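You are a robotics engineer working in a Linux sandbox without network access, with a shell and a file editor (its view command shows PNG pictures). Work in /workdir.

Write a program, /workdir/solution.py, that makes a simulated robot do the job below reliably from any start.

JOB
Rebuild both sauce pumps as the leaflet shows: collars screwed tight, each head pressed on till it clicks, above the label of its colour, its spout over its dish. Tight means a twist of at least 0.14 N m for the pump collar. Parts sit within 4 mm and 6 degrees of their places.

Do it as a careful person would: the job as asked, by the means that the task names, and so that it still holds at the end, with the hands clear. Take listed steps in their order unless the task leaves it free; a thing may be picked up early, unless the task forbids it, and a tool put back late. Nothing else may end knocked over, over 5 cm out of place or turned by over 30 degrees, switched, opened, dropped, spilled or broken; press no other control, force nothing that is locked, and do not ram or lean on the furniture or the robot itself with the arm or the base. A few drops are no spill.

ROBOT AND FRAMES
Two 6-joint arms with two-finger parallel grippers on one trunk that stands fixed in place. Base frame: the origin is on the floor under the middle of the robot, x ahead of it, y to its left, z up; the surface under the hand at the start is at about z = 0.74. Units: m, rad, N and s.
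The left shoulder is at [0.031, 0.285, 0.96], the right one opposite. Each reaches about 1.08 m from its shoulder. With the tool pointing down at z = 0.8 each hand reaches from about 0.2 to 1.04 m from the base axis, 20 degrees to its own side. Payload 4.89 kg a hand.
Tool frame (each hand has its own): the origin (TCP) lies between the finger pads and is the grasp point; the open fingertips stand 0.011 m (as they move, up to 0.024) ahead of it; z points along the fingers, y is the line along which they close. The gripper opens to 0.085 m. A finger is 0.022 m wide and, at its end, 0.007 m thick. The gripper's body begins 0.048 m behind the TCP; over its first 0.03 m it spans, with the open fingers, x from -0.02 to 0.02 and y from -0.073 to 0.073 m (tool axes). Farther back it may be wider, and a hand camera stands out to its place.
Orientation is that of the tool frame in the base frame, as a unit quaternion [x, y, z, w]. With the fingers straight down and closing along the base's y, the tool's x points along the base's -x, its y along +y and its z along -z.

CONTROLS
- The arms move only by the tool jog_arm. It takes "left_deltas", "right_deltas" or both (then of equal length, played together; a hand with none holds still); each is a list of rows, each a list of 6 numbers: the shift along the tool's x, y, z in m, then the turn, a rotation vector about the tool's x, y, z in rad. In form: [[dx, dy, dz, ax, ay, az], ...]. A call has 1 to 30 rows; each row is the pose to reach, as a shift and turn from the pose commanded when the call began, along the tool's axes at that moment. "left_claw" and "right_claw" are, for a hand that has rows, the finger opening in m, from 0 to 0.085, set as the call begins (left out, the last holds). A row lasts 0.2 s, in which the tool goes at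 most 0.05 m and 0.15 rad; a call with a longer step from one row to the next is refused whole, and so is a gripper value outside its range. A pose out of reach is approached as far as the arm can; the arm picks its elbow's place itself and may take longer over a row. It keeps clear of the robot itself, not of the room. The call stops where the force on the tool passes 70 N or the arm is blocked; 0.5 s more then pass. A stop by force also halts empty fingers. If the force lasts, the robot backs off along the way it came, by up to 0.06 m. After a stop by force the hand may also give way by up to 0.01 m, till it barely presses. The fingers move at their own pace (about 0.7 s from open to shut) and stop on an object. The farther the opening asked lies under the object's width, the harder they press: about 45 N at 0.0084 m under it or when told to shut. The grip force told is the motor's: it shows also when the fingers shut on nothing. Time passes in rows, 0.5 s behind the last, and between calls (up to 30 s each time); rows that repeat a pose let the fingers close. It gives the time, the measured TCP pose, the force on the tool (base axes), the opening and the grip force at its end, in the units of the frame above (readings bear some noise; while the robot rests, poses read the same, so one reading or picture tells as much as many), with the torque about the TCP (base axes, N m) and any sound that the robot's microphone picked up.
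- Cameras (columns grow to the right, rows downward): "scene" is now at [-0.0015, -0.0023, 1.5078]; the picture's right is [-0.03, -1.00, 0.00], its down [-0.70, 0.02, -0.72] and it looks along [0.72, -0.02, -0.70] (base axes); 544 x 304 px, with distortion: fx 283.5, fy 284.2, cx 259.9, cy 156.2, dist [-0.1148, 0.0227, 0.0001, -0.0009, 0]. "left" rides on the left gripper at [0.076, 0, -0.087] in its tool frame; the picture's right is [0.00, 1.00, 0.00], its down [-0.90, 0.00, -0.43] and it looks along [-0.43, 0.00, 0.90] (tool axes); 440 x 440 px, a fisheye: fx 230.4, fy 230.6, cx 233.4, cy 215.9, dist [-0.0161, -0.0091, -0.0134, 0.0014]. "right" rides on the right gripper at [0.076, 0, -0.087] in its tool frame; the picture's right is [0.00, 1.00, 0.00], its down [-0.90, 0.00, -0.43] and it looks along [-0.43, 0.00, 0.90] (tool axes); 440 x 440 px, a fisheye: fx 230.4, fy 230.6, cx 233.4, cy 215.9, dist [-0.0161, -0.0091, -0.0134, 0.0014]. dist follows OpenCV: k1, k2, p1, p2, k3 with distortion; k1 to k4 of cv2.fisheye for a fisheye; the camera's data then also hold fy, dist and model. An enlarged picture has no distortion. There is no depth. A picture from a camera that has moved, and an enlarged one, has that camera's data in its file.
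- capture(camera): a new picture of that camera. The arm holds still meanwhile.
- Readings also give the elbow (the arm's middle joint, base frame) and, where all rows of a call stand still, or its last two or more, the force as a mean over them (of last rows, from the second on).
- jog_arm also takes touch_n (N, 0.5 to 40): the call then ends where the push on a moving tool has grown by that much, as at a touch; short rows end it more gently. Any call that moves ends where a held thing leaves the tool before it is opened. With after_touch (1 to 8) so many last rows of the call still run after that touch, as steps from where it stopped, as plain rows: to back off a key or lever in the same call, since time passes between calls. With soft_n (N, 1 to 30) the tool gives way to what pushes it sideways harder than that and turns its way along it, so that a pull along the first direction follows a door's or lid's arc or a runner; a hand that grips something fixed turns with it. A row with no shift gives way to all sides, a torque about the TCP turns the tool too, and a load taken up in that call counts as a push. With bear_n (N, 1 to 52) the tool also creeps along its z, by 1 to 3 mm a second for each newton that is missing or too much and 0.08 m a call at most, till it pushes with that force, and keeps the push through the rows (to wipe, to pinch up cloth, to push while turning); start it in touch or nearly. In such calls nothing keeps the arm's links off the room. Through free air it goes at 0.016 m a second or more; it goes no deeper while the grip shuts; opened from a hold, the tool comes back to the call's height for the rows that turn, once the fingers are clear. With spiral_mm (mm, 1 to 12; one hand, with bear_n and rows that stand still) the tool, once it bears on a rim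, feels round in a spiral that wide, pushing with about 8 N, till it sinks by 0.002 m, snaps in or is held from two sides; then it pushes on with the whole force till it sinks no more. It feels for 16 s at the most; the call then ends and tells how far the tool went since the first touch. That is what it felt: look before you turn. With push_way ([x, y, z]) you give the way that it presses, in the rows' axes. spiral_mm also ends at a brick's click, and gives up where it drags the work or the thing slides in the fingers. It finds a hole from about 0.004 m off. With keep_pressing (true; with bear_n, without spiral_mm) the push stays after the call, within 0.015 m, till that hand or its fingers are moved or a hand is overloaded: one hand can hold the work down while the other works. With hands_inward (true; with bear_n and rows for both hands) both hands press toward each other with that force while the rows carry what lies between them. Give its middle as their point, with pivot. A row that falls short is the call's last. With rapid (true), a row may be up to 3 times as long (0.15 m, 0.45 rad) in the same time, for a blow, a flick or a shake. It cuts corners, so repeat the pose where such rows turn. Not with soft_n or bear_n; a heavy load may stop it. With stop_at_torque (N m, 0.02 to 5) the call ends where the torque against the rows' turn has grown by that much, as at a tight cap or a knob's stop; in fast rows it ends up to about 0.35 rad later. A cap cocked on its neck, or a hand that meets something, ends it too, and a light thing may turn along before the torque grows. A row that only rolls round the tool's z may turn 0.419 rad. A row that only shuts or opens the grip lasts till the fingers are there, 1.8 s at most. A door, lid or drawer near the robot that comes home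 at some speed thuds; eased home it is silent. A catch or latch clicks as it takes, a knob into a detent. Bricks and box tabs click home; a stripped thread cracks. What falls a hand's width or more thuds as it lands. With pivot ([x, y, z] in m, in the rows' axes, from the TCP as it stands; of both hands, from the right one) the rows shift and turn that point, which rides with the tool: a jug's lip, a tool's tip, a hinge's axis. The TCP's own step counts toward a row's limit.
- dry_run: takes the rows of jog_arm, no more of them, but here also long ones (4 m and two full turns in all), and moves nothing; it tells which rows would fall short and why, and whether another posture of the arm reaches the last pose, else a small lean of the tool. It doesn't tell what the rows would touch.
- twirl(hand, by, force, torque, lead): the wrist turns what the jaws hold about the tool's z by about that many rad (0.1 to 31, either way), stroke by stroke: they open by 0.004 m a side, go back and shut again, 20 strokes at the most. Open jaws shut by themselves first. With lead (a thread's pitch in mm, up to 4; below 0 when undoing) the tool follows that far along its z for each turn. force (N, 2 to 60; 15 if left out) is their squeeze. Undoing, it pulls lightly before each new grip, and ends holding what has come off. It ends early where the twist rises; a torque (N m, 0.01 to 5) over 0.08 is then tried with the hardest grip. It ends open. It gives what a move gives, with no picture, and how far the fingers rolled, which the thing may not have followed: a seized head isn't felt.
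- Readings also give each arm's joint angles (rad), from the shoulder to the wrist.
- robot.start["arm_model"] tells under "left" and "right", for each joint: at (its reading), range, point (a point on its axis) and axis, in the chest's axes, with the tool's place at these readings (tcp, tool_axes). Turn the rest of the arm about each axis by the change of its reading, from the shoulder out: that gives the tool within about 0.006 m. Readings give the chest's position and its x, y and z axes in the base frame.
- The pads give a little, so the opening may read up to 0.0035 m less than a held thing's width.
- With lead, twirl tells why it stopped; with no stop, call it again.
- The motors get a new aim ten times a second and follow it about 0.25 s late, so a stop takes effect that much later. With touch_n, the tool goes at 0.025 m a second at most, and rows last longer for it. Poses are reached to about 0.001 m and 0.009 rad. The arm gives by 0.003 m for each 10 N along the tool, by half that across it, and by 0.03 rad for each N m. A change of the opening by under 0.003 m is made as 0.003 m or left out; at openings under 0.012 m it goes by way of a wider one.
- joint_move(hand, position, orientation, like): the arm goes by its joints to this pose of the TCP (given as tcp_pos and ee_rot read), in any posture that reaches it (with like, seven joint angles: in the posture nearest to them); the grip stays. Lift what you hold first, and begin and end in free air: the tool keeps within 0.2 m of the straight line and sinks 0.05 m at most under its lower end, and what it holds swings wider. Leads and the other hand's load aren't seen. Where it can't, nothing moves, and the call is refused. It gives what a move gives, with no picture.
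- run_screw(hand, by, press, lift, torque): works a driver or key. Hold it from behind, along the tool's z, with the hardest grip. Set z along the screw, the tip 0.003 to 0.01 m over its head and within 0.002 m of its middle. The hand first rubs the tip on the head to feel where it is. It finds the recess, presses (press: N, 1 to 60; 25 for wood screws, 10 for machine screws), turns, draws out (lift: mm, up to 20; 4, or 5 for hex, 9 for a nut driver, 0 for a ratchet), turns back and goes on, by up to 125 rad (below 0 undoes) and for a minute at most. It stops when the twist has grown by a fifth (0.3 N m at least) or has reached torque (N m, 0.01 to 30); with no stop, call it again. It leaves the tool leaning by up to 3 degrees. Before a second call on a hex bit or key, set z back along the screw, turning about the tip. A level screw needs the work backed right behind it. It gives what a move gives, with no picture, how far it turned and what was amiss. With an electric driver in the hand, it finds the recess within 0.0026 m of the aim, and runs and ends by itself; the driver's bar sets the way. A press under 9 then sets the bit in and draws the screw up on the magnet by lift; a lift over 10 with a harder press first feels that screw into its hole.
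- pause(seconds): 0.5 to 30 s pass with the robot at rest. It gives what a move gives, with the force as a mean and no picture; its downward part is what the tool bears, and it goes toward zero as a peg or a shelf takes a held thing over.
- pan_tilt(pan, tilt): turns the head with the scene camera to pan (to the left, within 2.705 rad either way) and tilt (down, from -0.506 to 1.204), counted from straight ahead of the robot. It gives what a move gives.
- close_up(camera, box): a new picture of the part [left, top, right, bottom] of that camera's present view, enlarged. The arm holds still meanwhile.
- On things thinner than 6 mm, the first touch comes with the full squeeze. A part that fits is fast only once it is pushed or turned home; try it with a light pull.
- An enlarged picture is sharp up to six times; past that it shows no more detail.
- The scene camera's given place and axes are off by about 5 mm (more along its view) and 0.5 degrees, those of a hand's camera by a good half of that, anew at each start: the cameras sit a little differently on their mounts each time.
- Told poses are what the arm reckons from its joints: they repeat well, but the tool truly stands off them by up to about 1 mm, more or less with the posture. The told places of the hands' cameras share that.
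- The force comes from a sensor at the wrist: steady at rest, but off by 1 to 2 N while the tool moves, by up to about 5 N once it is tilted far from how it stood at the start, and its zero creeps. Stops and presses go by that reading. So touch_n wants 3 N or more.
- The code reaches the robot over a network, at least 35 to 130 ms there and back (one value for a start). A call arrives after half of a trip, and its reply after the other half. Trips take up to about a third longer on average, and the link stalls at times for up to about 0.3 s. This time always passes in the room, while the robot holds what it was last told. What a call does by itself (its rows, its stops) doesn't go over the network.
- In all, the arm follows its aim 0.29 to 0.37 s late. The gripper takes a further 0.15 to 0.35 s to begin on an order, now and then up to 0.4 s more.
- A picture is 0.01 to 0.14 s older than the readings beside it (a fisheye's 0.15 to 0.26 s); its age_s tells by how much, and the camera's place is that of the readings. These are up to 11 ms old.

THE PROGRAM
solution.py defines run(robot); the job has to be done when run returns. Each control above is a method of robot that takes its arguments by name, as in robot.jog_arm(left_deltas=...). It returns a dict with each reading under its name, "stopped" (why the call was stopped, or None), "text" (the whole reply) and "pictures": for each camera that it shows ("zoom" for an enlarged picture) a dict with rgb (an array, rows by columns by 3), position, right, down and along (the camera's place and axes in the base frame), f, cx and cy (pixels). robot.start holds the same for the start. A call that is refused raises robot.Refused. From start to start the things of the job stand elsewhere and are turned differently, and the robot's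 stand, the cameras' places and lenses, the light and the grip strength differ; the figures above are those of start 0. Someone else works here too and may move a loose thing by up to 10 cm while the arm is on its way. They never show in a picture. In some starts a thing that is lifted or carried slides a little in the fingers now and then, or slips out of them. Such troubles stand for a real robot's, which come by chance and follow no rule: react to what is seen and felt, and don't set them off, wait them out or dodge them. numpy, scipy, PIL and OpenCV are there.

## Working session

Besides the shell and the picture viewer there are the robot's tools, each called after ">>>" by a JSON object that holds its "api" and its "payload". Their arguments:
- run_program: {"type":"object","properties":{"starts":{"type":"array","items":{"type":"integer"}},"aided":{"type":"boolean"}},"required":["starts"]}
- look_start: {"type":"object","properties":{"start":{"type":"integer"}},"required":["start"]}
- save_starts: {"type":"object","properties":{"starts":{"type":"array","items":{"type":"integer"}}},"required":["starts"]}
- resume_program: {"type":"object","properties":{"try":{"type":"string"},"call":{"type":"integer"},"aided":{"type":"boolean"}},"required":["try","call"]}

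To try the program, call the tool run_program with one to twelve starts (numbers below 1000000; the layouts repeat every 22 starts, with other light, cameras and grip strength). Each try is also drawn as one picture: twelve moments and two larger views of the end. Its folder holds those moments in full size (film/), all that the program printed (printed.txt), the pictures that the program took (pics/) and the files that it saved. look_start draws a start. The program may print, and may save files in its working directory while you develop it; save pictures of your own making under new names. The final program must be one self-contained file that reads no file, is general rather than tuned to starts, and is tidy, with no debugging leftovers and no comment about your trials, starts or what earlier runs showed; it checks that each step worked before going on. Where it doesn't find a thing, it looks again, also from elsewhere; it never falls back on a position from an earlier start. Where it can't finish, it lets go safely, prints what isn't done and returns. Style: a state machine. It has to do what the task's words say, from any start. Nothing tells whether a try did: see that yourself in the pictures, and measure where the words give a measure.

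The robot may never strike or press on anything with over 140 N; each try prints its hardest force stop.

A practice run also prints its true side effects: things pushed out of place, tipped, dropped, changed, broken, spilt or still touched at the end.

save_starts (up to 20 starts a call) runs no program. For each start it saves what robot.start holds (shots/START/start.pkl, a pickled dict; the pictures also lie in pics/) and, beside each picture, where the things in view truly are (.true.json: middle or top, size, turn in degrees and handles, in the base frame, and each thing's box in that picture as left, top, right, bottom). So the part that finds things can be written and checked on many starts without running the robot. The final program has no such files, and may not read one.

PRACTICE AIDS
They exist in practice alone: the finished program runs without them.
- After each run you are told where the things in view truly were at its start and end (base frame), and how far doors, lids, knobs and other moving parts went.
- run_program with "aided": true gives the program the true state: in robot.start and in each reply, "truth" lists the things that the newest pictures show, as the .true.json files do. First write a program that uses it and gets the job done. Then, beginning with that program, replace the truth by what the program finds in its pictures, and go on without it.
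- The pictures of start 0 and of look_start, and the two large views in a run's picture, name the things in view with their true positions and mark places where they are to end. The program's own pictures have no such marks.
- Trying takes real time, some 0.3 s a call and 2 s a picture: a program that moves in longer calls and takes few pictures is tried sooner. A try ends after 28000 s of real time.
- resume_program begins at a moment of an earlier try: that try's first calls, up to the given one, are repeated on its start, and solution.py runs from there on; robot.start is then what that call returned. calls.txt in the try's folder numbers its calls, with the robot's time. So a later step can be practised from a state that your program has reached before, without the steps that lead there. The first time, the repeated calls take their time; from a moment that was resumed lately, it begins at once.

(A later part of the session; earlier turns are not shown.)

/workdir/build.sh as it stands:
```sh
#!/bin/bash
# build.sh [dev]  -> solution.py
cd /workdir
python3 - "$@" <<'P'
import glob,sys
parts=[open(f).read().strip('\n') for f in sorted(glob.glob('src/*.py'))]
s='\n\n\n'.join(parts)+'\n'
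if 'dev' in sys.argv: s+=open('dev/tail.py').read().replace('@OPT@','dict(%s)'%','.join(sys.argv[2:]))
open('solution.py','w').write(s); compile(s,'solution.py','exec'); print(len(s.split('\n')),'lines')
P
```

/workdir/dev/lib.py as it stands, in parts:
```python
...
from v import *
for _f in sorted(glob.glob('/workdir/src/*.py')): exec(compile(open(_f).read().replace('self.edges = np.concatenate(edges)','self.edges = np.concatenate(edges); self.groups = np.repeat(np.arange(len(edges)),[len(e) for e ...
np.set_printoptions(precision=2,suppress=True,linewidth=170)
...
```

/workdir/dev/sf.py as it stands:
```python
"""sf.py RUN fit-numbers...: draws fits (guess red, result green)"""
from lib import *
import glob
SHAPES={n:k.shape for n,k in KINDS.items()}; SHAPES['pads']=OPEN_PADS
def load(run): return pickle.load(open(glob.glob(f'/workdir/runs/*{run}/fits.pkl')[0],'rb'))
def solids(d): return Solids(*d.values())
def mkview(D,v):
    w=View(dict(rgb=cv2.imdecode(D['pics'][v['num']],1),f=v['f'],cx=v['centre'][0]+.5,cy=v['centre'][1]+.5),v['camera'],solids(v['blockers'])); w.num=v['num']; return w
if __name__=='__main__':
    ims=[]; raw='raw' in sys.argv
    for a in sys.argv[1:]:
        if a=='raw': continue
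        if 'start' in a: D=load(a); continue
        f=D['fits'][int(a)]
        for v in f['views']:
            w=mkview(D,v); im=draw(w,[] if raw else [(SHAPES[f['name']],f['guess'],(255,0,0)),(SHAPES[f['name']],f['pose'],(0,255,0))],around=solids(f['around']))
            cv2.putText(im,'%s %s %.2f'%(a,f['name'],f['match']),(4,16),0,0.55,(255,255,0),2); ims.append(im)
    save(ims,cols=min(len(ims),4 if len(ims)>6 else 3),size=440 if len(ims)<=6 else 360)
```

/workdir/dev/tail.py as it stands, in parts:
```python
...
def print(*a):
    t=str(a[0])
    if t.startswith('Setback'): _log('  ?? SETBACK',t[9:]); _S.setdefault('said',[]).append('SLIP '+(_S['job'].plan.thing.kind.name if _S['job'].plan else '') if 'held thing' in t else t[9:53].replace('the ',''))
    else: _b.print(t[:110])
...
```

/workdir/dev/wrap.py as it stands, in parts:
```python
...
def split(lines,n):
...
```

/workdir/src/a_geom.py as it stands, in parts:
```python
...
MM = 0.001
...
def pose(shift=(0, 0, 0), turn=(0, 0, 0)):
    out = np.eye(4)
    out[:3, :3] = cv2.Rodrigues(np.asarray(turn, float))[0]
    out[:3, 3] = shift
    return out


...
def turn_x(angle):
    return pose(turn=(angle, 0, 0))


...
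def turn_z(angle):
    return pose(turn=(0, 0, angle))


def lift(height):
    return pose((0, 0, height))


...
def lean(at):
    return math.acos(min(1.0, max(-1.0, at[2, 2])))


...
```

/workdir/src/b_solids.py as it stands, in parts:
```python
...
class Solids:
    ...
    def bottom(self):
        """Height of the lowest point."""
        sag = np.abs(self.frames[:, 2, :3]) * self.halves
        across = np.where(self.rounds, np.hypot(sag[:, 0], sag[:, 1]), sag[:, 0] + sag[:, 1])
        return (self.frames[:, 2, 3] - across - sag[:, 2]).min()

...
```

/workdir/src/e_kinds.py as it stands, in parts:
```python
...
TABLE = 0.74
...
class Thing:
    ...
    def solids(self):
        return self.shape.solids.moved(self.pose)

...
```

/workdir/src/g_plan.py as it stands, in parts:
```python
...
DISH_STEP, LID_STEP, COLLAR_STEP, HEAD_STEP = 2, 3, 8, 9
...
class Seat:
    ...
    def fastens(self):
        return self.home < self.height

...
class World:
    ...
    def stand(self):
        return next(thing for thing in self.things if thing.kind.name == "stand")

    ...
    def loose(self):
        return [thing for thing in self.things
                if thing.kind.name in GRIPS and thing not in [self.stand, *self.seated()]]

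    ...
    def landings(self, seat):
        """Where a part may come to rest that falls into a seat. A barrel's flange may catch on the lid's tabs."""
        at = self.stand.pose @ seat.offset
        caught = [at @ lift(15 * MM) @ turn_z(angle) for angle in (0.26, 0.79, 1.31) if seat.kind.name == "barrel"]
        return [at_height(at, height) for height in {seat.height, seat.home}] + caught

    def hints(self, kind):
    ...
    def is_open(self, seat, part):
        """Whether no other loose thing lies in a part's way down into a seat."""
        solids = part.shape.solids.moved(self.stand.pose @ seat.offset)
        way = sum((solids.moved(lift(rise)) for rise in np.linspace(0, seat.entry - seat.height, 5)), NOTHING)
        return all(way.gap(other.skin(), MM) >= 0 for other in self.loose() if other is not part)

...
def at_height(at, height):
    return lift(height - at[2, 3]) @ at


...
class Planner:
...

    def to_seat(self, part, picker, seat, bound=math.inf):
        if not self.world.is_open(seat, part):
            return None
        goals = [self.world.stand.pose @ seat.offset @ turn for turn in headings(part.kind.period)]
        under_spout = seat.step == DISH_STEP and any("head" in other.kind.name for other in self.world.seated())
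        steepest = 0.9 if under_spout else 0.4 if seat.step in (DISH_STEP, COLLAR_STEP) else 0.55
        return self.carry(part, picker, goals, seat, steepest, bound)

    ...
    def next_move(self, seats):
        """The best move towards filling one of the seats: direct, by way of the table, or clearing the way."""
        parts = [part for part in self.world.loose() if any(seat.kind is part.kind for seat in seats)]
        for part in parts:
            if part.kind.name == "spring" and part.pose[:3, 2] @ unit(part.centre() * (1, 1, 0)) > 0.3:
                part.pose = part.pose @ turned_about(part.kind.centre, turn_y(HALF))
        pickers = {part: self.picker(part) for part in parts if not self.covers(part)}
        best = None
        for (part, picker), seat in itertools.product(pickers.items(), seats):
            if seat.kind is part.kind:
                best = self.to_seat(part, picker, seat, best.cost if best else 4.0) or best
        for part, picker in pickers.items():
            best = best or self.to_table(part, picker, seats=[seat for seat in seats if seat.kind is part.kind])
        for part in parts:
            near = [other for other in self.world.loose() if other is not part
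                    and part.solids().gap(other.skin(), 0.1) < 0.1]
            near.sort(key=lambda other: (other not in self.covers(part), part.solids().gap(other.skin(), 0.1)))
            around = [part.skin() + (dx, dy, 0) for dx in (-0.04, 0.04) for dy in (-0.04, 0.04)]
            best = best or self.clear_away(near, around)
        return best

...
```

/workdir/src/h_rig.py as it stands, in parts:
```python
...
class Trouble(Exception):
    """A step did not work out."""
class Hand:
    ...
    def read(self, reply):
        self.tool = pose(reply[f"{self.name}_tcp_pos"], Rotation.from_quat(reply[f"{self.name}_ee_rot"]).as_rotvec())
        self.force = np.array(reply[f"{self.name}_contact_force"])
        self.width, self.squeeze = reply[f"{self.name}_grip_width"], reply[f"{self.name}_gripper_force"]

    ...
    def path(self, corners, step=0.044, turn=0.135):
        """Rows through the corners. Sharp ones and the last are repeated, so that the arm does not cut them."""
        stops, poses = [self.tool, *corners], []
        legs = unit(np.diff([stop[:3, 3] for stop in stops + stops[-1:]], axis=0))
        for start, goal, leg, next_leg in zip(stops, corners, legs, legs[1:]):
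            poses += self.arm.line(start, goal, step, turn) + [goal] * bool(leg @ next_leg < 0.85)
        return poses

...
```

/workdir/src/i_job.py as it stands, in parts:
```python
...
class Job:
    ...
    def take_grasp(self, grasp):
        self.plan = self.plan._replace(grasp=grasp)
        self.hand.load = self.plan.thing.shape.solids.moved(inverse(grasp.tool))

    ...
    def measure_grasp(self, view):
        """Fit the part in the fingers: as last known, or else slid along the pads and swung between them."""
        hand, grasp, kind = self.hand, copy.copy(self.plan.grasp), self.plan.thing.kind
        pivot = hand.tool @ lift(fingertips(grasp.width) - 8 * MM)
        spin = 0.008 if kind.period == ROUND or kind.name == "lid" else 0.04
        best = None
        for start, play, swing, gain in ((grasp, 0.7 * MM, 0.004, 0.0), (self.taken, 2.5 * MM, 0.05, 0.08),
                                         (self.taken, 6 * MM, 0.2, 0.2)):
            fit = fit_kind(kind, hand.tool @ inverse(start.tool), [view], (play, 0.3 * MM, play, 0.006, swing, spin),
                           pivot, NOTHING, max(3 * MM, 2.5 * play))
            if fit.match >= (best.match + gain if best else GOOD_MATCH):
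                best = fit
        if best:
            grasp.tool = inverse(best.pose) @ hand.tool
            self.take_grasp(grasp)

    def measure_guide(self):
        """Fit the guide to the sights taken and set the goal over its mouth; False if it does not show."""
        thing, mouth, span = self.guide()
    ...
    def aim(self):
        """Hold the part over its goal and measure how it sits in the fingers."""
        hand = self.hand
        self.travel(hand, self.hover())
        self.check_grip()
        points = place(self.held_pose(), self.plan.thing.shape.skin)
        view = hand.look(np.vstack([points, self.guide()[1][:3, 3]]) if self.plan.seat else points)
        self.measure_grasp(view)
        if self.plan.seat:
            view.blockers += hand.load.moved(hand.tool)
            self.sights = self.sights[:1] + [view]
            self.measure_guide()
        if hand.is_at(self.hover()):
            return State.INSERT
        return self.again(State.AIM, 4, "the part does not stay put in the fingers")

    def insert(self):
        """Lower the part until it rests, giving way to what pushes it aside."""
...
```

```bash
cd /workdir && cat src/f_search.py
```

```text
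# ---------------------------------------------------------------------------------------------
# Searching the table
# ---------------------------------------------------------------------------------------------

CHANNELS = ("edge 0", "edge 45", "edge 90", "edge 135", "blue", "dark", "light", "red", "wiry", "spot", "glint")
CELL, LAYER = 2 * MM, 4 * MM
FARTHEST = 1.2
SURE, FAIR, FAINT = 0.46, 0.35, 0.2


class Overhead:
    """A view redrawn as seen straight down from its eye, with one value per channel and cell."""

    def __init__(self, view):
        corners = np.array([(u, v, view.focal) for u in (0, 440) for v in (0, 440)]) - [*view.centre, 0]
        rays = corners @ view.camera[:3, :3].T
        self.eye, self.height = view.eye, view.eye[2] - TABLE
        ground = view.eye[:2] + np.clip(rays[:, :2] / np.maximum(-rays[:, 2:], 1e-6), -1.6, 1.6) * self.height
        self.low = ground.min(axis=0)
        xs, ys = (np.arange(low, high, CELL / 2) for low, high in zip(self.low, ground.max(axis=0)))
        points = np.stack(np.broadcast_arrays(xs[:, None], ys[None], TABLE), axis=-1)
        smooth = 0.3 * CELL * view.focal / self.height
        image = view.sample(cv2.GaussianBlur(view.image, (0, 0), smooth), points)
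        valid = view.covers(points) & ~self._blocked(view, points)
        warmth = image[..., 0] - image[..., 2]
        blue = np.median(image[valid & (warmth < np.percentile(warmth[valid], 5) + 0.2)], axis=0)
        warmth, brightness = warmth - (blue[0] - blue[2]), image.mean(axis=2) - blue.mean()
        gx, gy = np.gradient(cv2.GaussianBlur(image, (0, 0), 0.7), axis=(0, 1))
        power = (gx ** 2 + gy ** 2).sum(axis=2)
        ridge = power / (cv2.dilate(power, np.ones((3, 3))) + 0.03 ** 2)
        cos, sin = (cv2.GaussianBlur(part.sum(axis=2) * ridge / (power + 1e-9), (0, 0), 1.1) * 1.8
                    for part in (gy ** 2 - gx ** 2, -2 * gx * gy))
        ground_colour = cv2.medianBlur((image * 45).astype(np.uint8), 35) / np.float32(45)
        neutral = np.minimum(ramp(warmth, 0.1, 0.28), ramp(warmth, 0.95, 0.7))
        channels = [cos, sin, -cos, -sin, ramp(warmth, 0.2, 0.1), np.minimum(neutral, ramp(brightness, 0.0, -0.2)),
                    np.minimum(neutral, ramp(brightness, -0.2, 0.05)), ramp(warmth, 0.6, 0.9),
                    ramp(cv2.GaussianBlur(np.minimum(np.sqrt(power), 0.12), (0, 0), 2.5), 0.02, 0.07),
                    ramp(length(cv2.GaussianBlur(image, (0, 0), 2) - ground_colour), 0.05, 0.2),
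                    ramp(cv2.dilate(brightness - cv2.medianBlur(brightness, 5), np.ones((5, 5))), 0.04, 0.16)]
        self.values = (np.clip(np.dstack(channels), -1, 1) * 100 * valid[..., None]).astype(np.int8)
        self.valid = valid.astype(np.int8)

    @staticmethod
    def _blocked(view, points):
        coarse = points[::6, ::6]
        hidden = view.blockers.grown(2 * MM).hide(view.eye, coarse.reshape(-1, 3)).reshape(coarse.shape[:2])
        return np.kron(hidden, np.ones((6, 6), bool))[:points.shape[0], :points.shape[1]]

    def cells(self, axis, coordinates, height):
        """Which of the coordinates, at a height over the table, fall on which rows or columns."""
        spread = (coordinates - self.eye[axis]) * self.height / max(self.height - height, 1e-3)
        index = np.rint((self.eye[axis] + spread - self.low[axis]) / (CELL / 2)).astype(int)
        inside = np.flatnonzero((index >= 0) & (index < self.valid.shape[axis]))
        return (slice(inside[0], inside[-1] + 1) if len(inside) else slice(0, 0)), index[inside]


def ramp(values, low, high):
    return np.clip((values - low) * (2 / (high - low)) - 1, -1, 1)


class Search:
    """Finds things in a set of views: templates on stacked layers propose, edge fits decide."""

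    def __init__(self, views, low, high):
        self.views, self.overheads = views, [Overhead(view) for view in views]
        self.xs, self.ys = (np.arange(a, b, CELL) for a, b in zip(low, high))
        self.layers = {}

    def layer(self, level):
        if level not in self.layers:
            total = np.zeros((len(self.xs), len(self.ys), len(CHANNELS)), np.int16)
            count = np.zeros(total.shape[:2], np.int16)
            for overhead in self.overheads:
                rows, i = overhead.cells(0, self.xs, level * LAYER)
                columns, j = overhead.cells(1, self.ys, level * LAYER)
                total[rows, columns] += overhead.values[i][:, j]
                count[rows, columns] += overhead.valid[i][:, j]
            mean = (total / (count[..., None] + np.float32(0.2))).astype(np.int8)
            self.layers[level] = np.moveaxis(mean, 2, 0).copy()
        return self.layers[level]

    def marks(self, shape, rest):
        """Points of a resting shape that show from above: colour marks, then level edges with their bearings."""
        above = View({"rgb": np.zeros((440, 440, 3)), "f": 2000, "cx": 220, "cy": 220}, lift(3.0) @ POINTING_DOWN)
        points, tangents, _ = above.outline(shape, rest, NOTHING)
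        level = np.abs(tangents[:, 2]) < 0.4
        stride = 1 + level.sum() // 90
        coloured = [(point, CHANNELS.index(name))
                    for name, points in shape.colours.items() for point in place(rest, points)]
        return coloured, points[level][::stride], np.arctan2(tangents[level, 1], tangents[level, 0])[::stride]

    def footprint(self, clouds, margin):
        """The cells that lie under any of the clouds of points, grown or shrunk by a margin."""
        mask = np.zeros((len(self.xs), len(self.ys)), np.uint8)
        for cloud in clouds:
            cells = (cloud[:, 1::-1] - (self.ys[0], self.xs[0])) / CELL
            cv2.fillConvexPoly(mask, cv2.convexHull(cells.astype(np.int32)), 1)
        return (cv2.dilate if margin > 0 else cv2.erode)(mask, np.ones((1 + 2 * round(abs(margin) / CELL),) * 2)) > 0

    def propose(self, kind, rest, period, allowed, number):
        """The best few poses for one way of resting, with their merits."""
        coloured, points, bearings = self.marks(kind.shape, rest)
        anchor, anchor_channel = coloured[0]
        stride = 2 if kind.radius > 0.075 else 1
        likely = allowed & (self.layer(round(anchor[2] / LAYER))[anchor_channel] > (-30 if period else -101))
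        cells = np.argwhere(likely[::stride, ::stride]) * stride
        angles = np.linspace(0, period, max(1, round(period * kind.radius / (1.5 * CELL * stride))), endpoint=False)
        marks = [(point, np.full(len(angles), channel), 0.3 / len(coloured)) for point, channel in coloured]
        marks += [(point, np.rint((bearing + angles) / (math.pi / 4)).astype(int) % 4, 0.7 / len(points))
                  for point, bearing in zip(points, bearings)]
        shares = 1 + len(cells) * len(angles) // 500000
        sifted = [self.sift(cells[share::shares], angles, anchor, marks, 4000 // shares) for share in range(shares)]
        i, j, k, merit = map(np.concatenate, zip(*sifted))
        found = []
        while len(found) < number and len(merit):
            best = merit.argmax()
            at = pose((self.xs[i[best]], self.ys[j[best]], 0)) @ turn_z(angles[k[best]]) @ pose((*-anchor[:2], TABLE))
            found.append(Thing(kind, at @ rest, float(merit[best])))
            keep = ((np.hypot(i - i[best], j - j[best]) > 5 * stride)
                    | (np.abs(wrap(angles[k] - angles[k[best]], max(period, QUARTER))) > 0.5))
            i, j, k, merit = i[keep], j[keep], k[keep], merit[keep]
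        return found

    def sift(self, cells, angles, anchor, marks, enough):
        """Try the marks one by one on all cells and angles, and drop the worse candidates on the way."""
        i, j = np.repeat(cells.T, len(angles), axis=1)
        k, merit = np.tile(np.arange(len(angles)), len(cells)), np.zeros(len(i), np.float32)
        for done, index in enumerate(np.random.default_rng(0).permutation(len(marks)), 1):
            point, channels, weight = marks[index]
            offset = np.rint(np.exp(1j * angles) * complex(*(point - anchor)[:2]) / CELL)
            rows = np.clip(i + offset.real.astype(int)[k], 0, len(self.xs) - 1)
            columns = np.clip(j + offset.imag.astype(int)[k], 0, len(self.ys) - 1)
            merit += self.layer(round(point[2] / LAYER))[channels[k], rows, columns] * np.float32(weight / 100)
            if done % 8 == 0 and len(merit) > enough:
                keep = np.argpartition(-merit, len(merit) // 4)[:len(merit) // 4]
                i, j, k, merit = i[keep], j[keep], k[keep], merit[keep]
        return i, j, k, merit

    def table_top(self):
        """The outline of the blue table top."""
        blue = (self.layer(0)[CHANNELS.index("blue")] > 30).astype(np.uint8)
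        labels = cv2.connectedComponents(cv2.morphologyEx(blue, cv2.MORPH_OPEN, np.ones((7, 7))))[1]
        sizes = np.bincount(labels[labels > 0])
        cells = cv2.convexHull(np.argwhere(sizes[labels] > sizes.max() / 10).astype(np.int32))[:, 0]
        return cells * CELL + (self.xs[0], self.ys[0])

    def proposals(self, kind, rest, period, known, number, world):
        """Likely poses for one way of resting: on the table or a rack, and for a fallen kind on or over any deck."""
        fallen, overhang = kind in world.fallen, 5 * MM if is_upright(rest) else -5 * MM
        reach = self.footprint([world.top], 0.025 if is_upright(rest) else -6 * MM)
        reach &= (self.xs < (2.0 if kind.radius > 0.1 else FARTHEST))[:, None]
        large = [thing.skin() for thing in known if thing.kind.radius > 0.075 and "rack" not in thing.kind.name]
        free = reach & ~self.footprint(large, -0.008)
        racks = [deck for thing in known if "rack" in thing.kind.name for deck in thing.decks()]

        def on_level(height, allowed, decks):
            return [thing for thing in self.propose(kind, lift(height) @ rest, period, allowed, 20)
                    if inset(world.top, thing.centre()) > -overhang and fits_in(thing, known, 0.35 if fallen else 0.08)
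                    and (share_on(thing, decks) > 0.05 if decks else share_on(thing, racks) < 0.7)][:2 + number]

        low = on_level(0.0, free, []) + on_level(8 * MM, free & self.footprint(racks, 0.04), racks)
        high = [thing for other in known if fallen for deck in other.decks() for rise in (0.0, 10 * MM)
                for thing in on_level(deck[:, 2].mean() - TABLE + rise, self.footprint([deck], 0.03), [deck])[:1]]
        return low + sorted(high, key=lambda thing: -thing.score)[:4]

    def confirm(self, proposal, known, world):
        """The proposed thing after a fit to the views. A hint has no merit of its own, and may sit in a seat."""
        fallen = proposal.kind in world.fallen
        views = [view for view in self.views if view.covers(proposal.skin()[::7]).mean() > 0.3]
        fit = locate(proposal, views, known, 3 * MM, fallen=fallen)
        score = fit.score if proposal.score is None else (fit.score + proposal.score) / 2
        thing = Thing(proposal.kind, fit.pose, score + world.trust(proposal))
        return [thing] if proposal.score is None or fits_in(thing, known, 0.3 if fallen else 0.08) else []

    def find(self, kind, known, number, world):
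        """Up to that many things of a kind, best first, that take no known thing's place."""
        fallen = kind in world.fallen
        hints = [Thing(kind, at, None) for at in world.hints(kind)] if fallen else []
        candidates, found = [thing for hint in hints for thing in self.confirm(hint, known, world)], []
        for rest, period in (rest for rest in kind.rests if fallen or not is_upside_down(rest[0])):
            for proposal in self.proposals(kind, rest, period, known, number, world):
                candidates += self.confirm(proposal, known, world)
            found = []
            for thing in sorted(candidates, key=lambda thing: -thing.score):
                if len(found) < number and fits_in(thing, found, 0.08):
                    found.append(thing)
            if len(found) == number and found[-1].score > SURE and not fallen:
                break
        return found

    def complete(self, known, world):
        """The known things and all others that show. Faint parts come last, so that they take no clear one's place."""
        known = list(known)
        for least, kind in itertools.product((FAIR, FAINT), KINDS.values()):
            number = kind.number - sum(thing.kind is kind for thing in known)
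            found = self.find(kind, known, number, world) if number else []
            known += [thing for thing in found if thing.score > (FAINT if kind.radius > 0.1 else least)]
        return known


def inset(outline, point):
    """How far a point lies inside an outline, seen from above."""
    return cv2.pointPolygonTest(outline[:, :2].astype(np.float32), (float(point[0]), float(point[1])), True)


def share_on(thing, decks):
    """How much of a thing's foot is over one of the decks."""
    skin = thing.skin()
    foot = skin[skin[:, 2] < skin[:, 2].min() + 2 * MM]
    foot = foot[::1 + len(foot) // 40]
    return max((np.mean([inset(deck, point) > -2 * MM for point in foot]) for deck in decks), default=0.0)


def fits_in(thing, others, share):
    """Whether no more than a share of a thing would run through the others."""
    near = solids_of(others, thing.centre(), thing.kind.radius)
    return (near.distance(place(thing.pose, thing.shape.core)) < 0).mean() < share


def fit_kind(kind, guess, views, *setting):
    """The best fit from a guess. A barrel's flange and a spring's wire are tried in several turns."""
    twists = (0.0, 0.2, -0.2) if kind.name == "barrel" and abs(guess[2, 2]) > 0.8 else (0.0,)
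    close = views and all(length(view.eye - guess[:3, 3]) < 0.3 for view in views)
    shapes = COILS if kind.name == "spring" and close else [kind.shape]
    fits = [Fit(shape, guess @ turn_z(twist), views, *setting) for shape in shapes for twist in twists]
    return max(fits, key=lambda fit: fit.score)


def locate(thing, views, others, play, rise=1.5 * MM, fallen=False):
    """Fit a thing that rests on something, from near its known pose. A fallen one may lean, or be the other way up."""
    kind, centre = thing.kind, thing.centre()
    on_end = abs(thing.pose[2, 2]) > 0.8
    spin = 0.0 if kind.period == ROUND and on_end else min(0.15, 1.5 * play / kind.radius)
    pivot = pose((centre[0], centre[1], thing.solids().bottom()))
    around = solids_of([other for other in others if other is not thing], centre, kind.radius + 0.1)
    resting = (play, play, rise, kind.sway, kind.sway, spin), pivot, around, 2 * play
    leaning = (play, play, 4 * MM, 0.2, 0.2, spin), pose(centre), around, 3 * play
    fits = [(0.0, fit_kind(kind, thing.pose, views, *resting))]
    if fallen and kind.sway:
        fits.append((0.06, fit_kind(kind, thing.pose, views, *leaning)))
        if on_end and any(is_upside_down(rest) for rest, _ in kind.rests):
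            fits.append((0.02, fit_kind(kind, thing.pose @ turned_about(kind.centre, turn_y(HALF)), views, *resting)))
    return max(fits, key=lambda option: option[1].score - option[0])[1]
```

```bash
cd /workdir && cat > /tmp/mg.py <<'P'
import glob,re,sys,collections
res=collections.defaultdict(list)
for f in sorted(glob.glob('/workdir/runs/0[12][0-9]_start*/log.txt')):
    if int(f.split('/')[-2][:3])<17: continue
    L=open(f).read().split('\n'); i=0
    for i,l in enumerate(L):
        if l.startswith('AIM'):
            ms=[];name=None
            for k in L[i+1:]:
                if k and k[0]!=' ': break
                m=re.match(r'\s+fit\d+ (.*?) \[(\d+)\] m([\d.-]+) n(\d+)',k)
                if m and (name is None or m.group(1)==name): name=m.group(1); ms.append(float(m.group(3)))
            if name: res[name].append((max(ms),f.split('/')[-2],i+1))
for n,v in res.items():
    v.sort(); print(n,len(v),[(a,b,c) for a,b,c in v if a<0.26][:12])
P
python3 /tmp/mg.py; sed -n 305,340p src/g_plan.py; cat src/c_shapes.py | grep -n -i -A12 "head"
```

```text
dish 135 []
lid 142 []
barrel 182 [(0.12, '023_start74', 567), (0.2, '018_start34', 304)]
ball 123 []
spring 124 []
piston 141 [(0.19, '023_start69', 673), (0.19, '023_start69', 703), (0.2, '023_start72', 634), (0.21, '023_start69', 688), (0.24, '023_start69', 661)]
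collar 114 [(0.13, '019_start38', 495), (0.21, '019_start38', 985), (0.23, '019_start38', 951)]
cream head 60 [(0.2, '023_start73', 873), (0.23, '021_start52', 580)]
red head 83 [(0.13, '023_start68', 952), (0.18, '023_start68', 946), (0.2, '023_start68', 970)]
        goals = [self.world.stand.pose @ seat.offset @ turn for turn in headings(part.kind.period)]
        under_spout = seat.step == DISH_STEP and any("head" in other.kind.name for other in self.world.seated())
        steepest = 0.9 if under_spout else 0.4 if seat.step in (DISH_STEP, COLLAR_STEP) else 0.55
        return self.carry(part, picker, goals, seat, steepest, bound)

    def spots(self, part, keep_clear, border=0.08):
        """Free places on the table, the roomiest, nearest and most central first, and clear of its edge if possible."""
        grid = np.array([(x, y) for x in np.arange(0.56, 0.95, 0.015) for y in np.arange(-0.62, 0.62, 0.015)])
        room = cKDTree(np.concatenate([self.world.cloud(part), *keep_clear])[:, :2]).query(grid)[0]
        inside = np.array([inset(self.world.top, point) for point in grid])
        cost = (np.maximum(0.075 - room, 0) * 25 + np.maximum(border - inside, 0) * 15 + np.abs(grid[:, 1]) * 1.5
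                + np.maximum(grid[:, 0] - 0.72, 0) * 4 + length(grid - part.centre()[:2]))
        chosen = []
        for index in np.argsort(cost):
            is_free = room[index] > 0.036 and inside[index] > 0.035
            if is_free and all(length(grid[index] - spot) > 0.06 for spot in chosen):
                chosen.append(grid[index])
        return chosen

    def to_table(self, part, picker, keep_clear=(), seats=(), may_lie=True):
        """Stand a part on the table, from where it can go to one of the seats; else lay it where it can be stood up."""
        cloud = np.concatenate([self.world.cloud(part), *keep_clear])
        if is_upside_down(part.pose):
            return self.turn_over(part, picker, cloud, self.spots(part, keep_clear, 0.13)[:8])
        standing = headings(ROUND)
        lying = pose((*-part.centre()[:2], -part.solids().bottom())) @ part.pose
        lying = [turn_z(math.pi + angle - math.atan2(lying[1, 2], lying[0, 2])) @ lying
                 for angle in (0, 0.5, -0.5, 1, -1)]
        spots = [spot for spot in self.spots(part, keep_clear, 0.08 if is_upright(part.pose) else 0.12)
                 if length(spot - part.pose[:2, 3]) > 0.04 or not is_upright(part.pose)][:14 if may_lie else 4]
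        for rests in [standing] + [lying] * (may_lie and not is_upright(part.pose)):
            for spot in spots:
                goals = [goal for goal in (pose((*spot, TABLE)) @ rest for rest in rests)
                         if part.shape.solids.moved(goal).gap(cloud, 0.012) >= 0.012
                         and inset(self.world.top, place(goal, part.kind.centre)) > 0.03]
                plan = self.carry(part, picker, goals)
26:def head_shape(colour):
27-    return Shape([tube(19.8, (30, 43.5)), tube(17.3, (43.5, 46)), tube(11, (0, 30)),
28-                  bar((0, -11, 21.5), (0, -98, 21.5), 4), bar((0, -98, 21.5), (0, -100, 6), 4)],
29-                 [circle(17.35, 43.5, 40, 2.5), circle(20, 31.3, 40), sides(20, (32, 43), 4), sides(11, (1, 24), 6),
30-                  circle(11, 0, 16), circle(7.3, 0, 16), line((0, -14, 21.5), (0, -92, 21.5), 20, 3.95)],
31-                 **{colour: [circle(16, 37, 12)]})
32-
33-
34-def coil_shape(phase):
35-    """The spring's wire, for close views. Its closed end turns are sampled more densely."""
36-    turns = np.concatenate([np.arange(0, 1, 1 / 30), np.arange(1, 8, 1 / 10), np.arange(8, 9, 1 / 30)])
37-    angles, z = turns * 2 * math.pi + phase, np.interp(turns, (0, 1, 8, 9), (1, 3, 47, 49))
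38-    x, y = 10.15 * np.cos(angles), 10.15 * np.sin(angles)
--
70:CREAM_HEAD, RED_HEAD = head_shape("light"), head_shape("red")
71-LEAFLET = Shape([box((-210, 210), (0, 3), (3, 297)).moved(turn_x(-0.47)), box((-210, 210), (137, 195), (0, 265))],
72-                [line((-210, 0, 2), (210, 0, 2), 40)] + [line((x, 0, 2), (x, 60, 120), 8) for x in (-210, 210)],
73-                spacing=12 * MM, light=[line((-30, y, 2 * y), (x, y, 2 * y), 4) for y in (3, 40) for x in (210, -210)],
74-                blue=[line((-210, -8, 0), (210, -8, 0), 7)] + [line((x, 0, 0), (x, 30, 0), 5) for x in (-222, 222)])
75-STAND = Shape([box((-112, 112), (-31, -22), (0, 105)), box((-112, 112), (94, 103), (0, 105)),
76-               box((-112, -102), (-22, 94), (0, 105)), box((102, 112), (-22, 94), (0, 105)),
77-               box((-10, 10), (-22, 94), (0, 105)), box((-112, 112), (-103, 94), (0, 12)),
78-               tube(29.5, (12, 15), 26, (-56, -66.5)), tube(29.5, (12, 15), 26, (56, -66.5))],
79-              [oblong((-112, 112), (-31, 103), 104.7, 20), oblong((-102, -10), (-22, 94), 104.7, 12),
80-               oblong((10, 102), (-22, 94), 104.7, 12), line((-112, -103, 11.5), (112, -103, 11.5), 20),
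81-               line((-112, -103, 11.5), (-112, -31, 11.5), 10), line((112, -103, 11.5), (112, -31, 11.5), 10)]
82-              + [circle(radius, 14.5, 24, at=(x, -66.5)) for x in (-56, 56) for radius in (26.5, 29.5)],
```

```bash
cd /workdir/dev && python3 sf.py 023_start71 375 393 411 raw
```

```text
(no output)
```

View /workdir/pics/m.png

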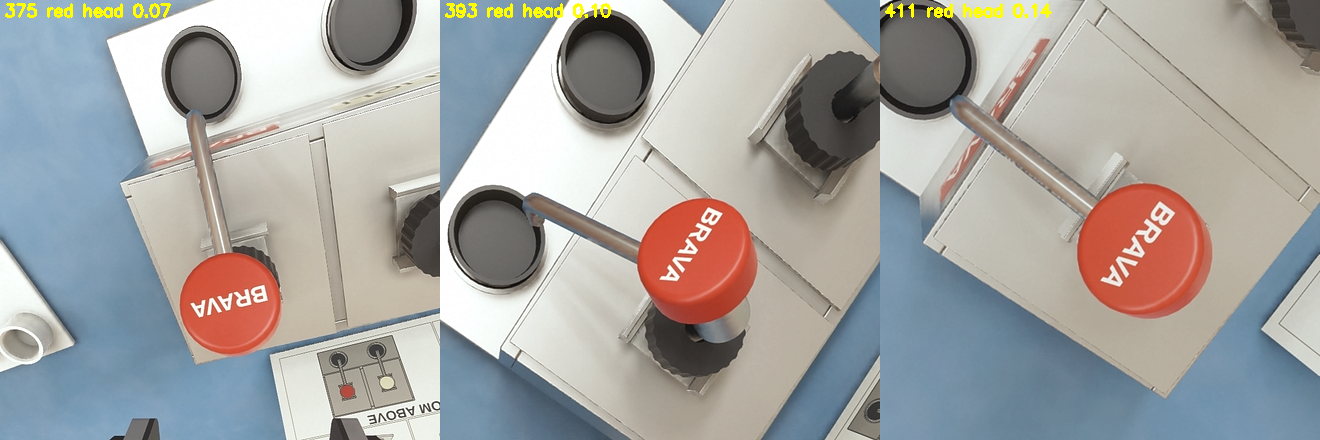

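```bash
cd /workdir && sed -n 565,612p runs/021_start52/log.txt | cut -c1-170; echo; for f in runs/01[78]_start* runs/02[012]_start*; do awk -v f=$(basename $f) '/^INSPECT/{i=1;next} /^[A-Z]/{i=0} i&&/head \[/&&/err/{print f,$2,$5,$(NF-2),$NF}' $f/log.txt; done | awk '{split($5,a,"/"); if (a[2]>=2) print}'
```

```text
      #347 781s jog_a l n4  [833.8 33.4 948.6] F [-0.4 -0.6 -0.5] T [0.11 -0.08 -0.01] w61.5/0  
INSPECT 781s (real 763) 
    fit221 collar [348] m0.52 n136 d [-1.6 -0.6 1.7] [-0.0 -0.0 0.0] at [833.6 33.0 131.7] err[-0.4 -1.0 1.2] yaw 67.5/131.0 tilt 0.1/0
CHOOSE 781s (real 763) 
APPROACH 781s (real 764) cream head left pitch 0 at [746 522 741] -> cream head of the left pump [820 144 918] cost 0.08
      #349 783s jog_a l n1 {'left_claw': 0.052000000000000005} [833.8 33.4 948.5] F [-0.2 -0.7 -0.5] T [0.12 -0.06 -0.02] w51.7/0  
      #350 788s jog_a l n21  [746.3 520.0 844.6] F [0.1 -0.5 0.5] T [0.09 -0.02 0.00] w51.7/0  
    fit222 cream head [351] m0.50 n111 d [-1.1 -0.6 0.9] [-0.8 0.4 -0.3] at [745.4 521.5 1.5] err[0.9 -0.1 -1.0] yaw 15.5/14.0 tilt 1.0/2
GRIP 788s (real 767) 
      #352 791s jog_a l n8 {'touch_n': 6.0} [746.5 520.6 795.4] F [-0.1 -0.2 0.8] T [0.05 -0.03 0.00] w51.7/0  
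      #353 792s jog_a l n1 {'left_claw': 0.03} [746.5 520.5 795.5] F [0.0 -0.2 1.0] T [0.02 -0.03 0.00] w39.7/38  
      #354 794s jog_a l n3  [746.3 520.7 830.2] F [0.0 -0.8 -0.2] T [0.14 -0.02 -0.01] w39.7/38  
CARRY 794s (real 771) 
      #355 802s jog_a l n26  [790.4 145.2 1000.7] F [-0.5 -0.1 0.0] T [0.03 -0.09 0.00] w39.7/37  
    fit223 piston [356] m0.69 n48 d [-2.1 1.2 0.1] [-0.5 -0.5 -0.0] at [821.0 142.7 95.2] err[0.7 -0.9 0.7] yaw -7.1/-120.0 tilt 0.7/0
AIM 802s (real 779) 
      #357 803s jog_a l n3  [820.0 144.2 988.8] F [0.1 -1.0 -0.6] T [0.16 -0.02 -0.01] w39.7/38  
    fit224 cream head [358] m0.19 n85 d [0.3 0.1 0.4] [0.0 0.0 -0.5] at [820.1 144.5 195.1] err[0.5 -1.4 -1.0] yaw -82.0/-83.0 tilt 0.1/3
    fit225 cream head [358] m0.23 n85 d [0.1 0.1 0.6] [0.0 -0.2 -0.5] at [820.2 144.1 194.8] err[0.6 -1.7 -1.2] yaw -82.0/-83.0 tilt 0.2/3
    fit226 cream head [358] m0.21 n85 d [-0.1 0.1 0.9] [0.0 -0.5 -0.4] at [820.2 143.7 194.5] err[0.6 -1.9 -1.5] yaw -82.0/-83.0 tilt 0.5/3
    fit227 piston [356, 358] m0.67 n56 d [-0.0 0.0 0.2] [-0.3 -0.3 -0.0] at [820.8 143.1 95.2] err[0.6 -0.7 0.7] yaw -7.1/-120.0 tilt 0.4/0
INSERT 803s (real 781) 
      #359 805s jog_a l n6 {'touch_n': 6.0} [820.4 143.0 973.2] F [-0.3 -0.3 0.7] T [0.07 -0.07 0.00] w39.7/38 stopped in row 6 (left hand): the force on the tool changed
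PRESS 805s (real 786) 
      #360 807s jog_a l n7  [820.8 142.9 970.7] F [-0.6 -0.5 13.4] T [0.15 0.01 0.00] w39.7/38  
      #361 809s jog_a l n6  [820.8 142.4 969.5] F [-0.9 -0.1 26.5] T [0.15 -0.01 0.00] w39.7/38  
      #362 811s jog_a l n6  [821.1 142.2 964.8] F [-2.4 0.3 33.2] T [0.18 0.00 0.02] w39.7/38  ['heard: snap']
      #363 812s jog_a l n5  [821.3 142.5 964.9] F [-0.9 -0.2 22.2] T [0.14 -0.10 0.01] w39.7/39  
      #364 814s jog_a l n7  [821.1 142.7 965.0] F [0.6 -1.1 4.9] T [0.15 -0.27 0.01] w39.7/38  
RELEASE 814s (real 812) 
      #365 816s jog_a l n1 {'left_claw': 0.052000000000000005} [821.0 142.7 965.1] F [-0.3 -0.9 0.0] T [0.16 -0.07 0.01] w52.1/0  
      #366 818s jog_a l n4  [819.9 143.1 1011.8] F [-0.1 0.0 0.1] T [0.02 -0.05 -0.02] w52.1/0  
INSPECT 818s (real 816) 
    fit228 cream head [367] m0.44 n111 d [-1.8 1.5 -0.4] [1.1 0.1 -1.0] at [820.0 143.4 170.5] err[0.1 -0.7 0.2] yaw -83.4/-84.0 tilt 0.9/1
CHOOSE 818s (real 816) 
APPROACH 818s (real 817) red head left pitch -10 at [683 -121 741] -> red head of the right pump [835 33 917] cost 0.40
      #368 822s jog_a l n19  [691.5 -114.4 843.7] F [-0.6 -0.9 0.3] T [0.17 -0.11 -0.01] w52.1/0  
    fit229 red head [369] m0.51 n119 d [-0.4 0.7 -0.7] [2.0 -0.5 1.1] at [683.1 -120.4 -0.7] 
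GRIP 822s (real 819) 
      #370 826s jog_a l n8 {'touch_n': 6.0} [683.4 -120.5 793.5] F [0.2 -0.8 1.0] T [0.16 -0.01 -0.02] w52.1/0  
      #371 827s jog_a l n1 {'left_claw': 0.03} [683.5 -120.6 793.6] F [0.1 -1.0 1.1] T [0.14 -0.03 -0.01] w39.7/37  
      #372 828s jog_a l n3  [683.1 -120.4 828.1] F [-0.5 -0.5 -0.1] T [0.10 -0.09 -0.03] w39.7/37  
CARRY 828s (real 823) 
      #373 839s jog_a l n27  [804.8 35.4 999.1] F [-0.2 -1.2 0.3] T [0.22 -0.04 0.00] w39.7/37  
    fit230 piston [374] m0.65 n48 d [-0.6 -0.8 0.3] [-1.0 -0.4 0.0] at [835.7 31.2 95.3] err[1.1 -1.2 0.8] yaw 22.6/172.0 tilt 1.1/0
AIM 839s (real 835) 
      #375 840s jog_a l n3  [833.0 35.1 989.7] F [-0.4 -0.8 0.3] T [0.16 -0.07 0.00] w39.7/37  
    fit231 red head [376] m0.48 n92 d [0.1 -0.0 0.3] [-0.1 -0.0 0.4] at [834.3 32.5 196.2] 

017_start11 cream m0.53 -13.1/-12.0 2.6/3
018_start32 red m0.58 94.0/94.0 0.4/2
018_start34 cream m0.60 4.4/5.0 3.6/4
020_start41 cream m0.56 -28.1/-27.0 2.6/3
020_start41 cream m0.57 -153.2/-153.0 2.3/2
020_start45 red m0.59 -83.9/-84.0 2.6/2
020_start45 cream m0.52 -85.4/-85.0 2.2/2
020_start49 red m0.43 -136.8/-140.0 2.5/3
021_start55 cream m0.52 -27.4/-26.0 1.5/3
021_start56 red m0.61 4.3/4.0 6.6/6
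022_start59 red m0.52 -8.8/-9.0 0.9/2
```

```bash
cd /workdir && cp -r src bak/src8 && cat dev/sub.py && cat > /tmp/e.py <<'P'
import sys; sys.path.insert(0,'/workdir/dev')
def sub(f,a,b):
    p='/workdir/src/'+f; s=open(p).read(); assert s.count(a)==1,(f,a,s.count(a)); open(p,'w').write(s.replace(a,b))
sub('g_plan.py','''        """Where a part may come to rest that falls into a seat. A barrel's flange may catch on the lid's tabs."""
        at = self.stand.pose @ seat.offset
        caught = [at @ lift(15 * MM) @ turn_z(angle) for angle in (0.26, 0.79, 1.31) if seat.kind.name == "barrel"]
        return [at_height(at, height) for height in {seat.height, seat.home}] + caught
''','''        """Where a part may rest that falls at a seat: in it, or caught on the lid's tabs or the rod's tip."""
        at = self.stand.pose @ seat.offset
        landings = [at_height(at, height) for height in {seat.height, seat.home}]
        if seat.kind.name == "barrel":
            landings += [at @ lift(15 * MM) @ turn_z(angle) for angle in (0.26, 0.79, 1.31)]
        if seat.step == HEAD_STEP:
            landings.append(at @ pose((0, -1.7 * MM, 3 * MM)) @ turn_x(0.68))
        return landings
''')
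sub('g_plan.py','''    def to_seat(self, part, picker, seat, bound=math.inf):
        if not self.world.is_open(seat, part):
''','''    def to_seat(self, part, picker, seat, bound=math.inf):
        """Take a part straight to a seat. One that gets fastened has to stand first, so that it is held true."""
        if not self.world.is_open(seat, part) or seat.fastens() and lean(part.pose) > 0.25:
''')
sub('g_plan.py','''        """The best move towards filling one of the seats: direct, by way of the table, or clearing the way."""
        parts = [part for part in self.world.loose() if any(seat.kind is part.kind for seat in seats)]
''','''        """The best move towards filling one of the seats: direct, by way of the table, or clearing the way.

        A part that is caught high on the stand comes first.
        """
        parts = [part for part in self.world.loose() if any(seat.kind is part.kind for seat in seats)]
        parts = [part for part in parts if part.solids().bottom() > TABLE + 0.03] or parts
''')
sub('i_job.py','''        """Fit the part in the fingers: as last known, or else slid along the pads and swung between them."""
''','''        """Fit the part in the fingers, as last known or else slid and swung between them; False if it does not show."""
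''')
sub('i_job.py','''            self.take_grasp(grasp)

    def measure_guide''','''            self.take_grasp(grasp)
        return best is not None

    def measure_guide''')
sub('i_job.py','''        self.measure_grasp(view)
        if self.plan.seat:
''','''        if not self.measure_grasp(view) and self.plan.seat and self.plan.seat.fastens():
            raise Trouble(f"the {self.plan.thing.kind.name} sits askew in the fingers")
        if self.plan.seat:
''')
P
python3 /tmp/e.py && ./build.sh && awk 'length>120{print FILENAME": "FNR": "length}' src/*.py; sed -n 341,347p src/g_plan.py; cat dev/mock.py | head -30
```

```text
def sub(f,a,b):
    f='/workdir/'+f; s=open(f).read(); assert s.count(a)>=1,(f,a); open(f,'w').write(s.replace(a,b))
def between(f,a,b,new):
    f='/workdir/'+f; s=open(f).read(); i=s.index(a); j=s.index(b,i) if b else len(s); open(f,'w').write(s[:i]+new+s[j:])
2212 lines
            for spot in spots:
                goals = [goal for goal in (pose((*spot, TABLE)) @ rest for rest in rests)
                         if part.shape.solids.moved(goal).gap(cloud, 0.012) >= 0.012
                         and inset(self.world.top, place(goal, part.kind.centre)) > 0.03]
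                plan = self.carry(part, picker, goals)
                if plan and (not seats or self.leads_on(plan, seats)):
                    return plan
from lib import *
def arms_of(i=0):
    st=pickle.load(open(f'/workdir/shots/{i}/start.pkl','rb'))
    return {h:Arm(st['arm_model'][h],np.array(st['chest position'])) for h in HANDS}
def world_of(i):
    K=pickle.load(open(f'/workdir/dev/det_{i}.pkl','rb'))[1]; w=World(); w.things=[Thing(KINDS[n],T,s) for n,T,s in K]
    c=(w.things[2].pose[:2,3]+w.things[3].pose[:2,3])/2
    w.seats[-1].kind=KINDS['red head']
    w.top=c+np.array([[-0.22,-0.65],[0.48,-0.65],[0.48,0.65],[-0.22,0.65]]); return w
PARK={h:pose((0.45,s*0.62,1.12))@POINTING_DOWN for h,s in (('left',1),('right',-1))}
STAT=[]
def carried(P,w,h,g,th,tool,hover):
    body=gripper(g.width)+CAMERA_BODY+th.shape.solids.moved(inverse(g.tool)); t0=time.time(); up=P.lift_off(h,tool,body,w.cloud(th))
    way=P.low_route(h,up,hover,body,w.cloud(th)); STAT.append(time.time()-t0)
    return '' if way else '~' if P.route(h,up,hover,body,w.cloud(th)) else '!carry'
def simulate(w,arms):
    P=Planner(w,arms); out=[]; at=dict(PARK); last=None
    for step in range(45):
        open_=[s for s in w.seats if not s.part]
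        if not open_: return out,True
        t0=time.time()
        p=P.stand_move() if not w.seated() and not P.works_at(w.stand.pose) else P.next_move([s for s in open_ if s.step==open_[0].step])
        dt=time.time()-t0
        if not p: out.append('NOPLAN:'+open_[0].kind.name+('' if P.works_at(w.stand.pose) else '(stand)')); return out,False
        h,g,th=p.hand,p.grasp,p.thing; tag=''
        if last and last!=h:
            if not P.route(last,at[last],PARK[last],gripper(.06)+CAMERA_BODY,w.cloud()): tag+='!park'
            at[last]=PARK[last]
        last=h; tool=th.pose@g.tool
        if not P.route(h,at[h],backed(tool),gripper(g.opening)+CAMERA_BODY,w.cloud()): tag+='!go'
```

```bash
cd /workdir && ./build.sh dev ins=0.45 each=1 drop=0.2 most=4 'kinds=("head","barrel","collar")' && tail -3 solution.py | cut -c1-100; grep -n "^_OPT" solution.py
```

```text
2334 lines
    _b.print('; '.join(k+('' if n==1 else ' x%d'%n) for k,n in ((k,len(list(g))) for k,g in itertool
    print('sim %.0f s, real %.0f s, %d calls, %d pics'%(_S['t'],_time.time()-_T0,_S['n'],_S['pic']))
    _pickle.dump(dict(fits=_FITS,pics=_PICS,surveys=_S.get('surveys'),worlds=_S.get('worlds'),truths
2244:_OPT=eval('''dict(ins=0.45,each=1,drop=0.2,most=4,kinds=("head","barrel","collar"))''')
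```

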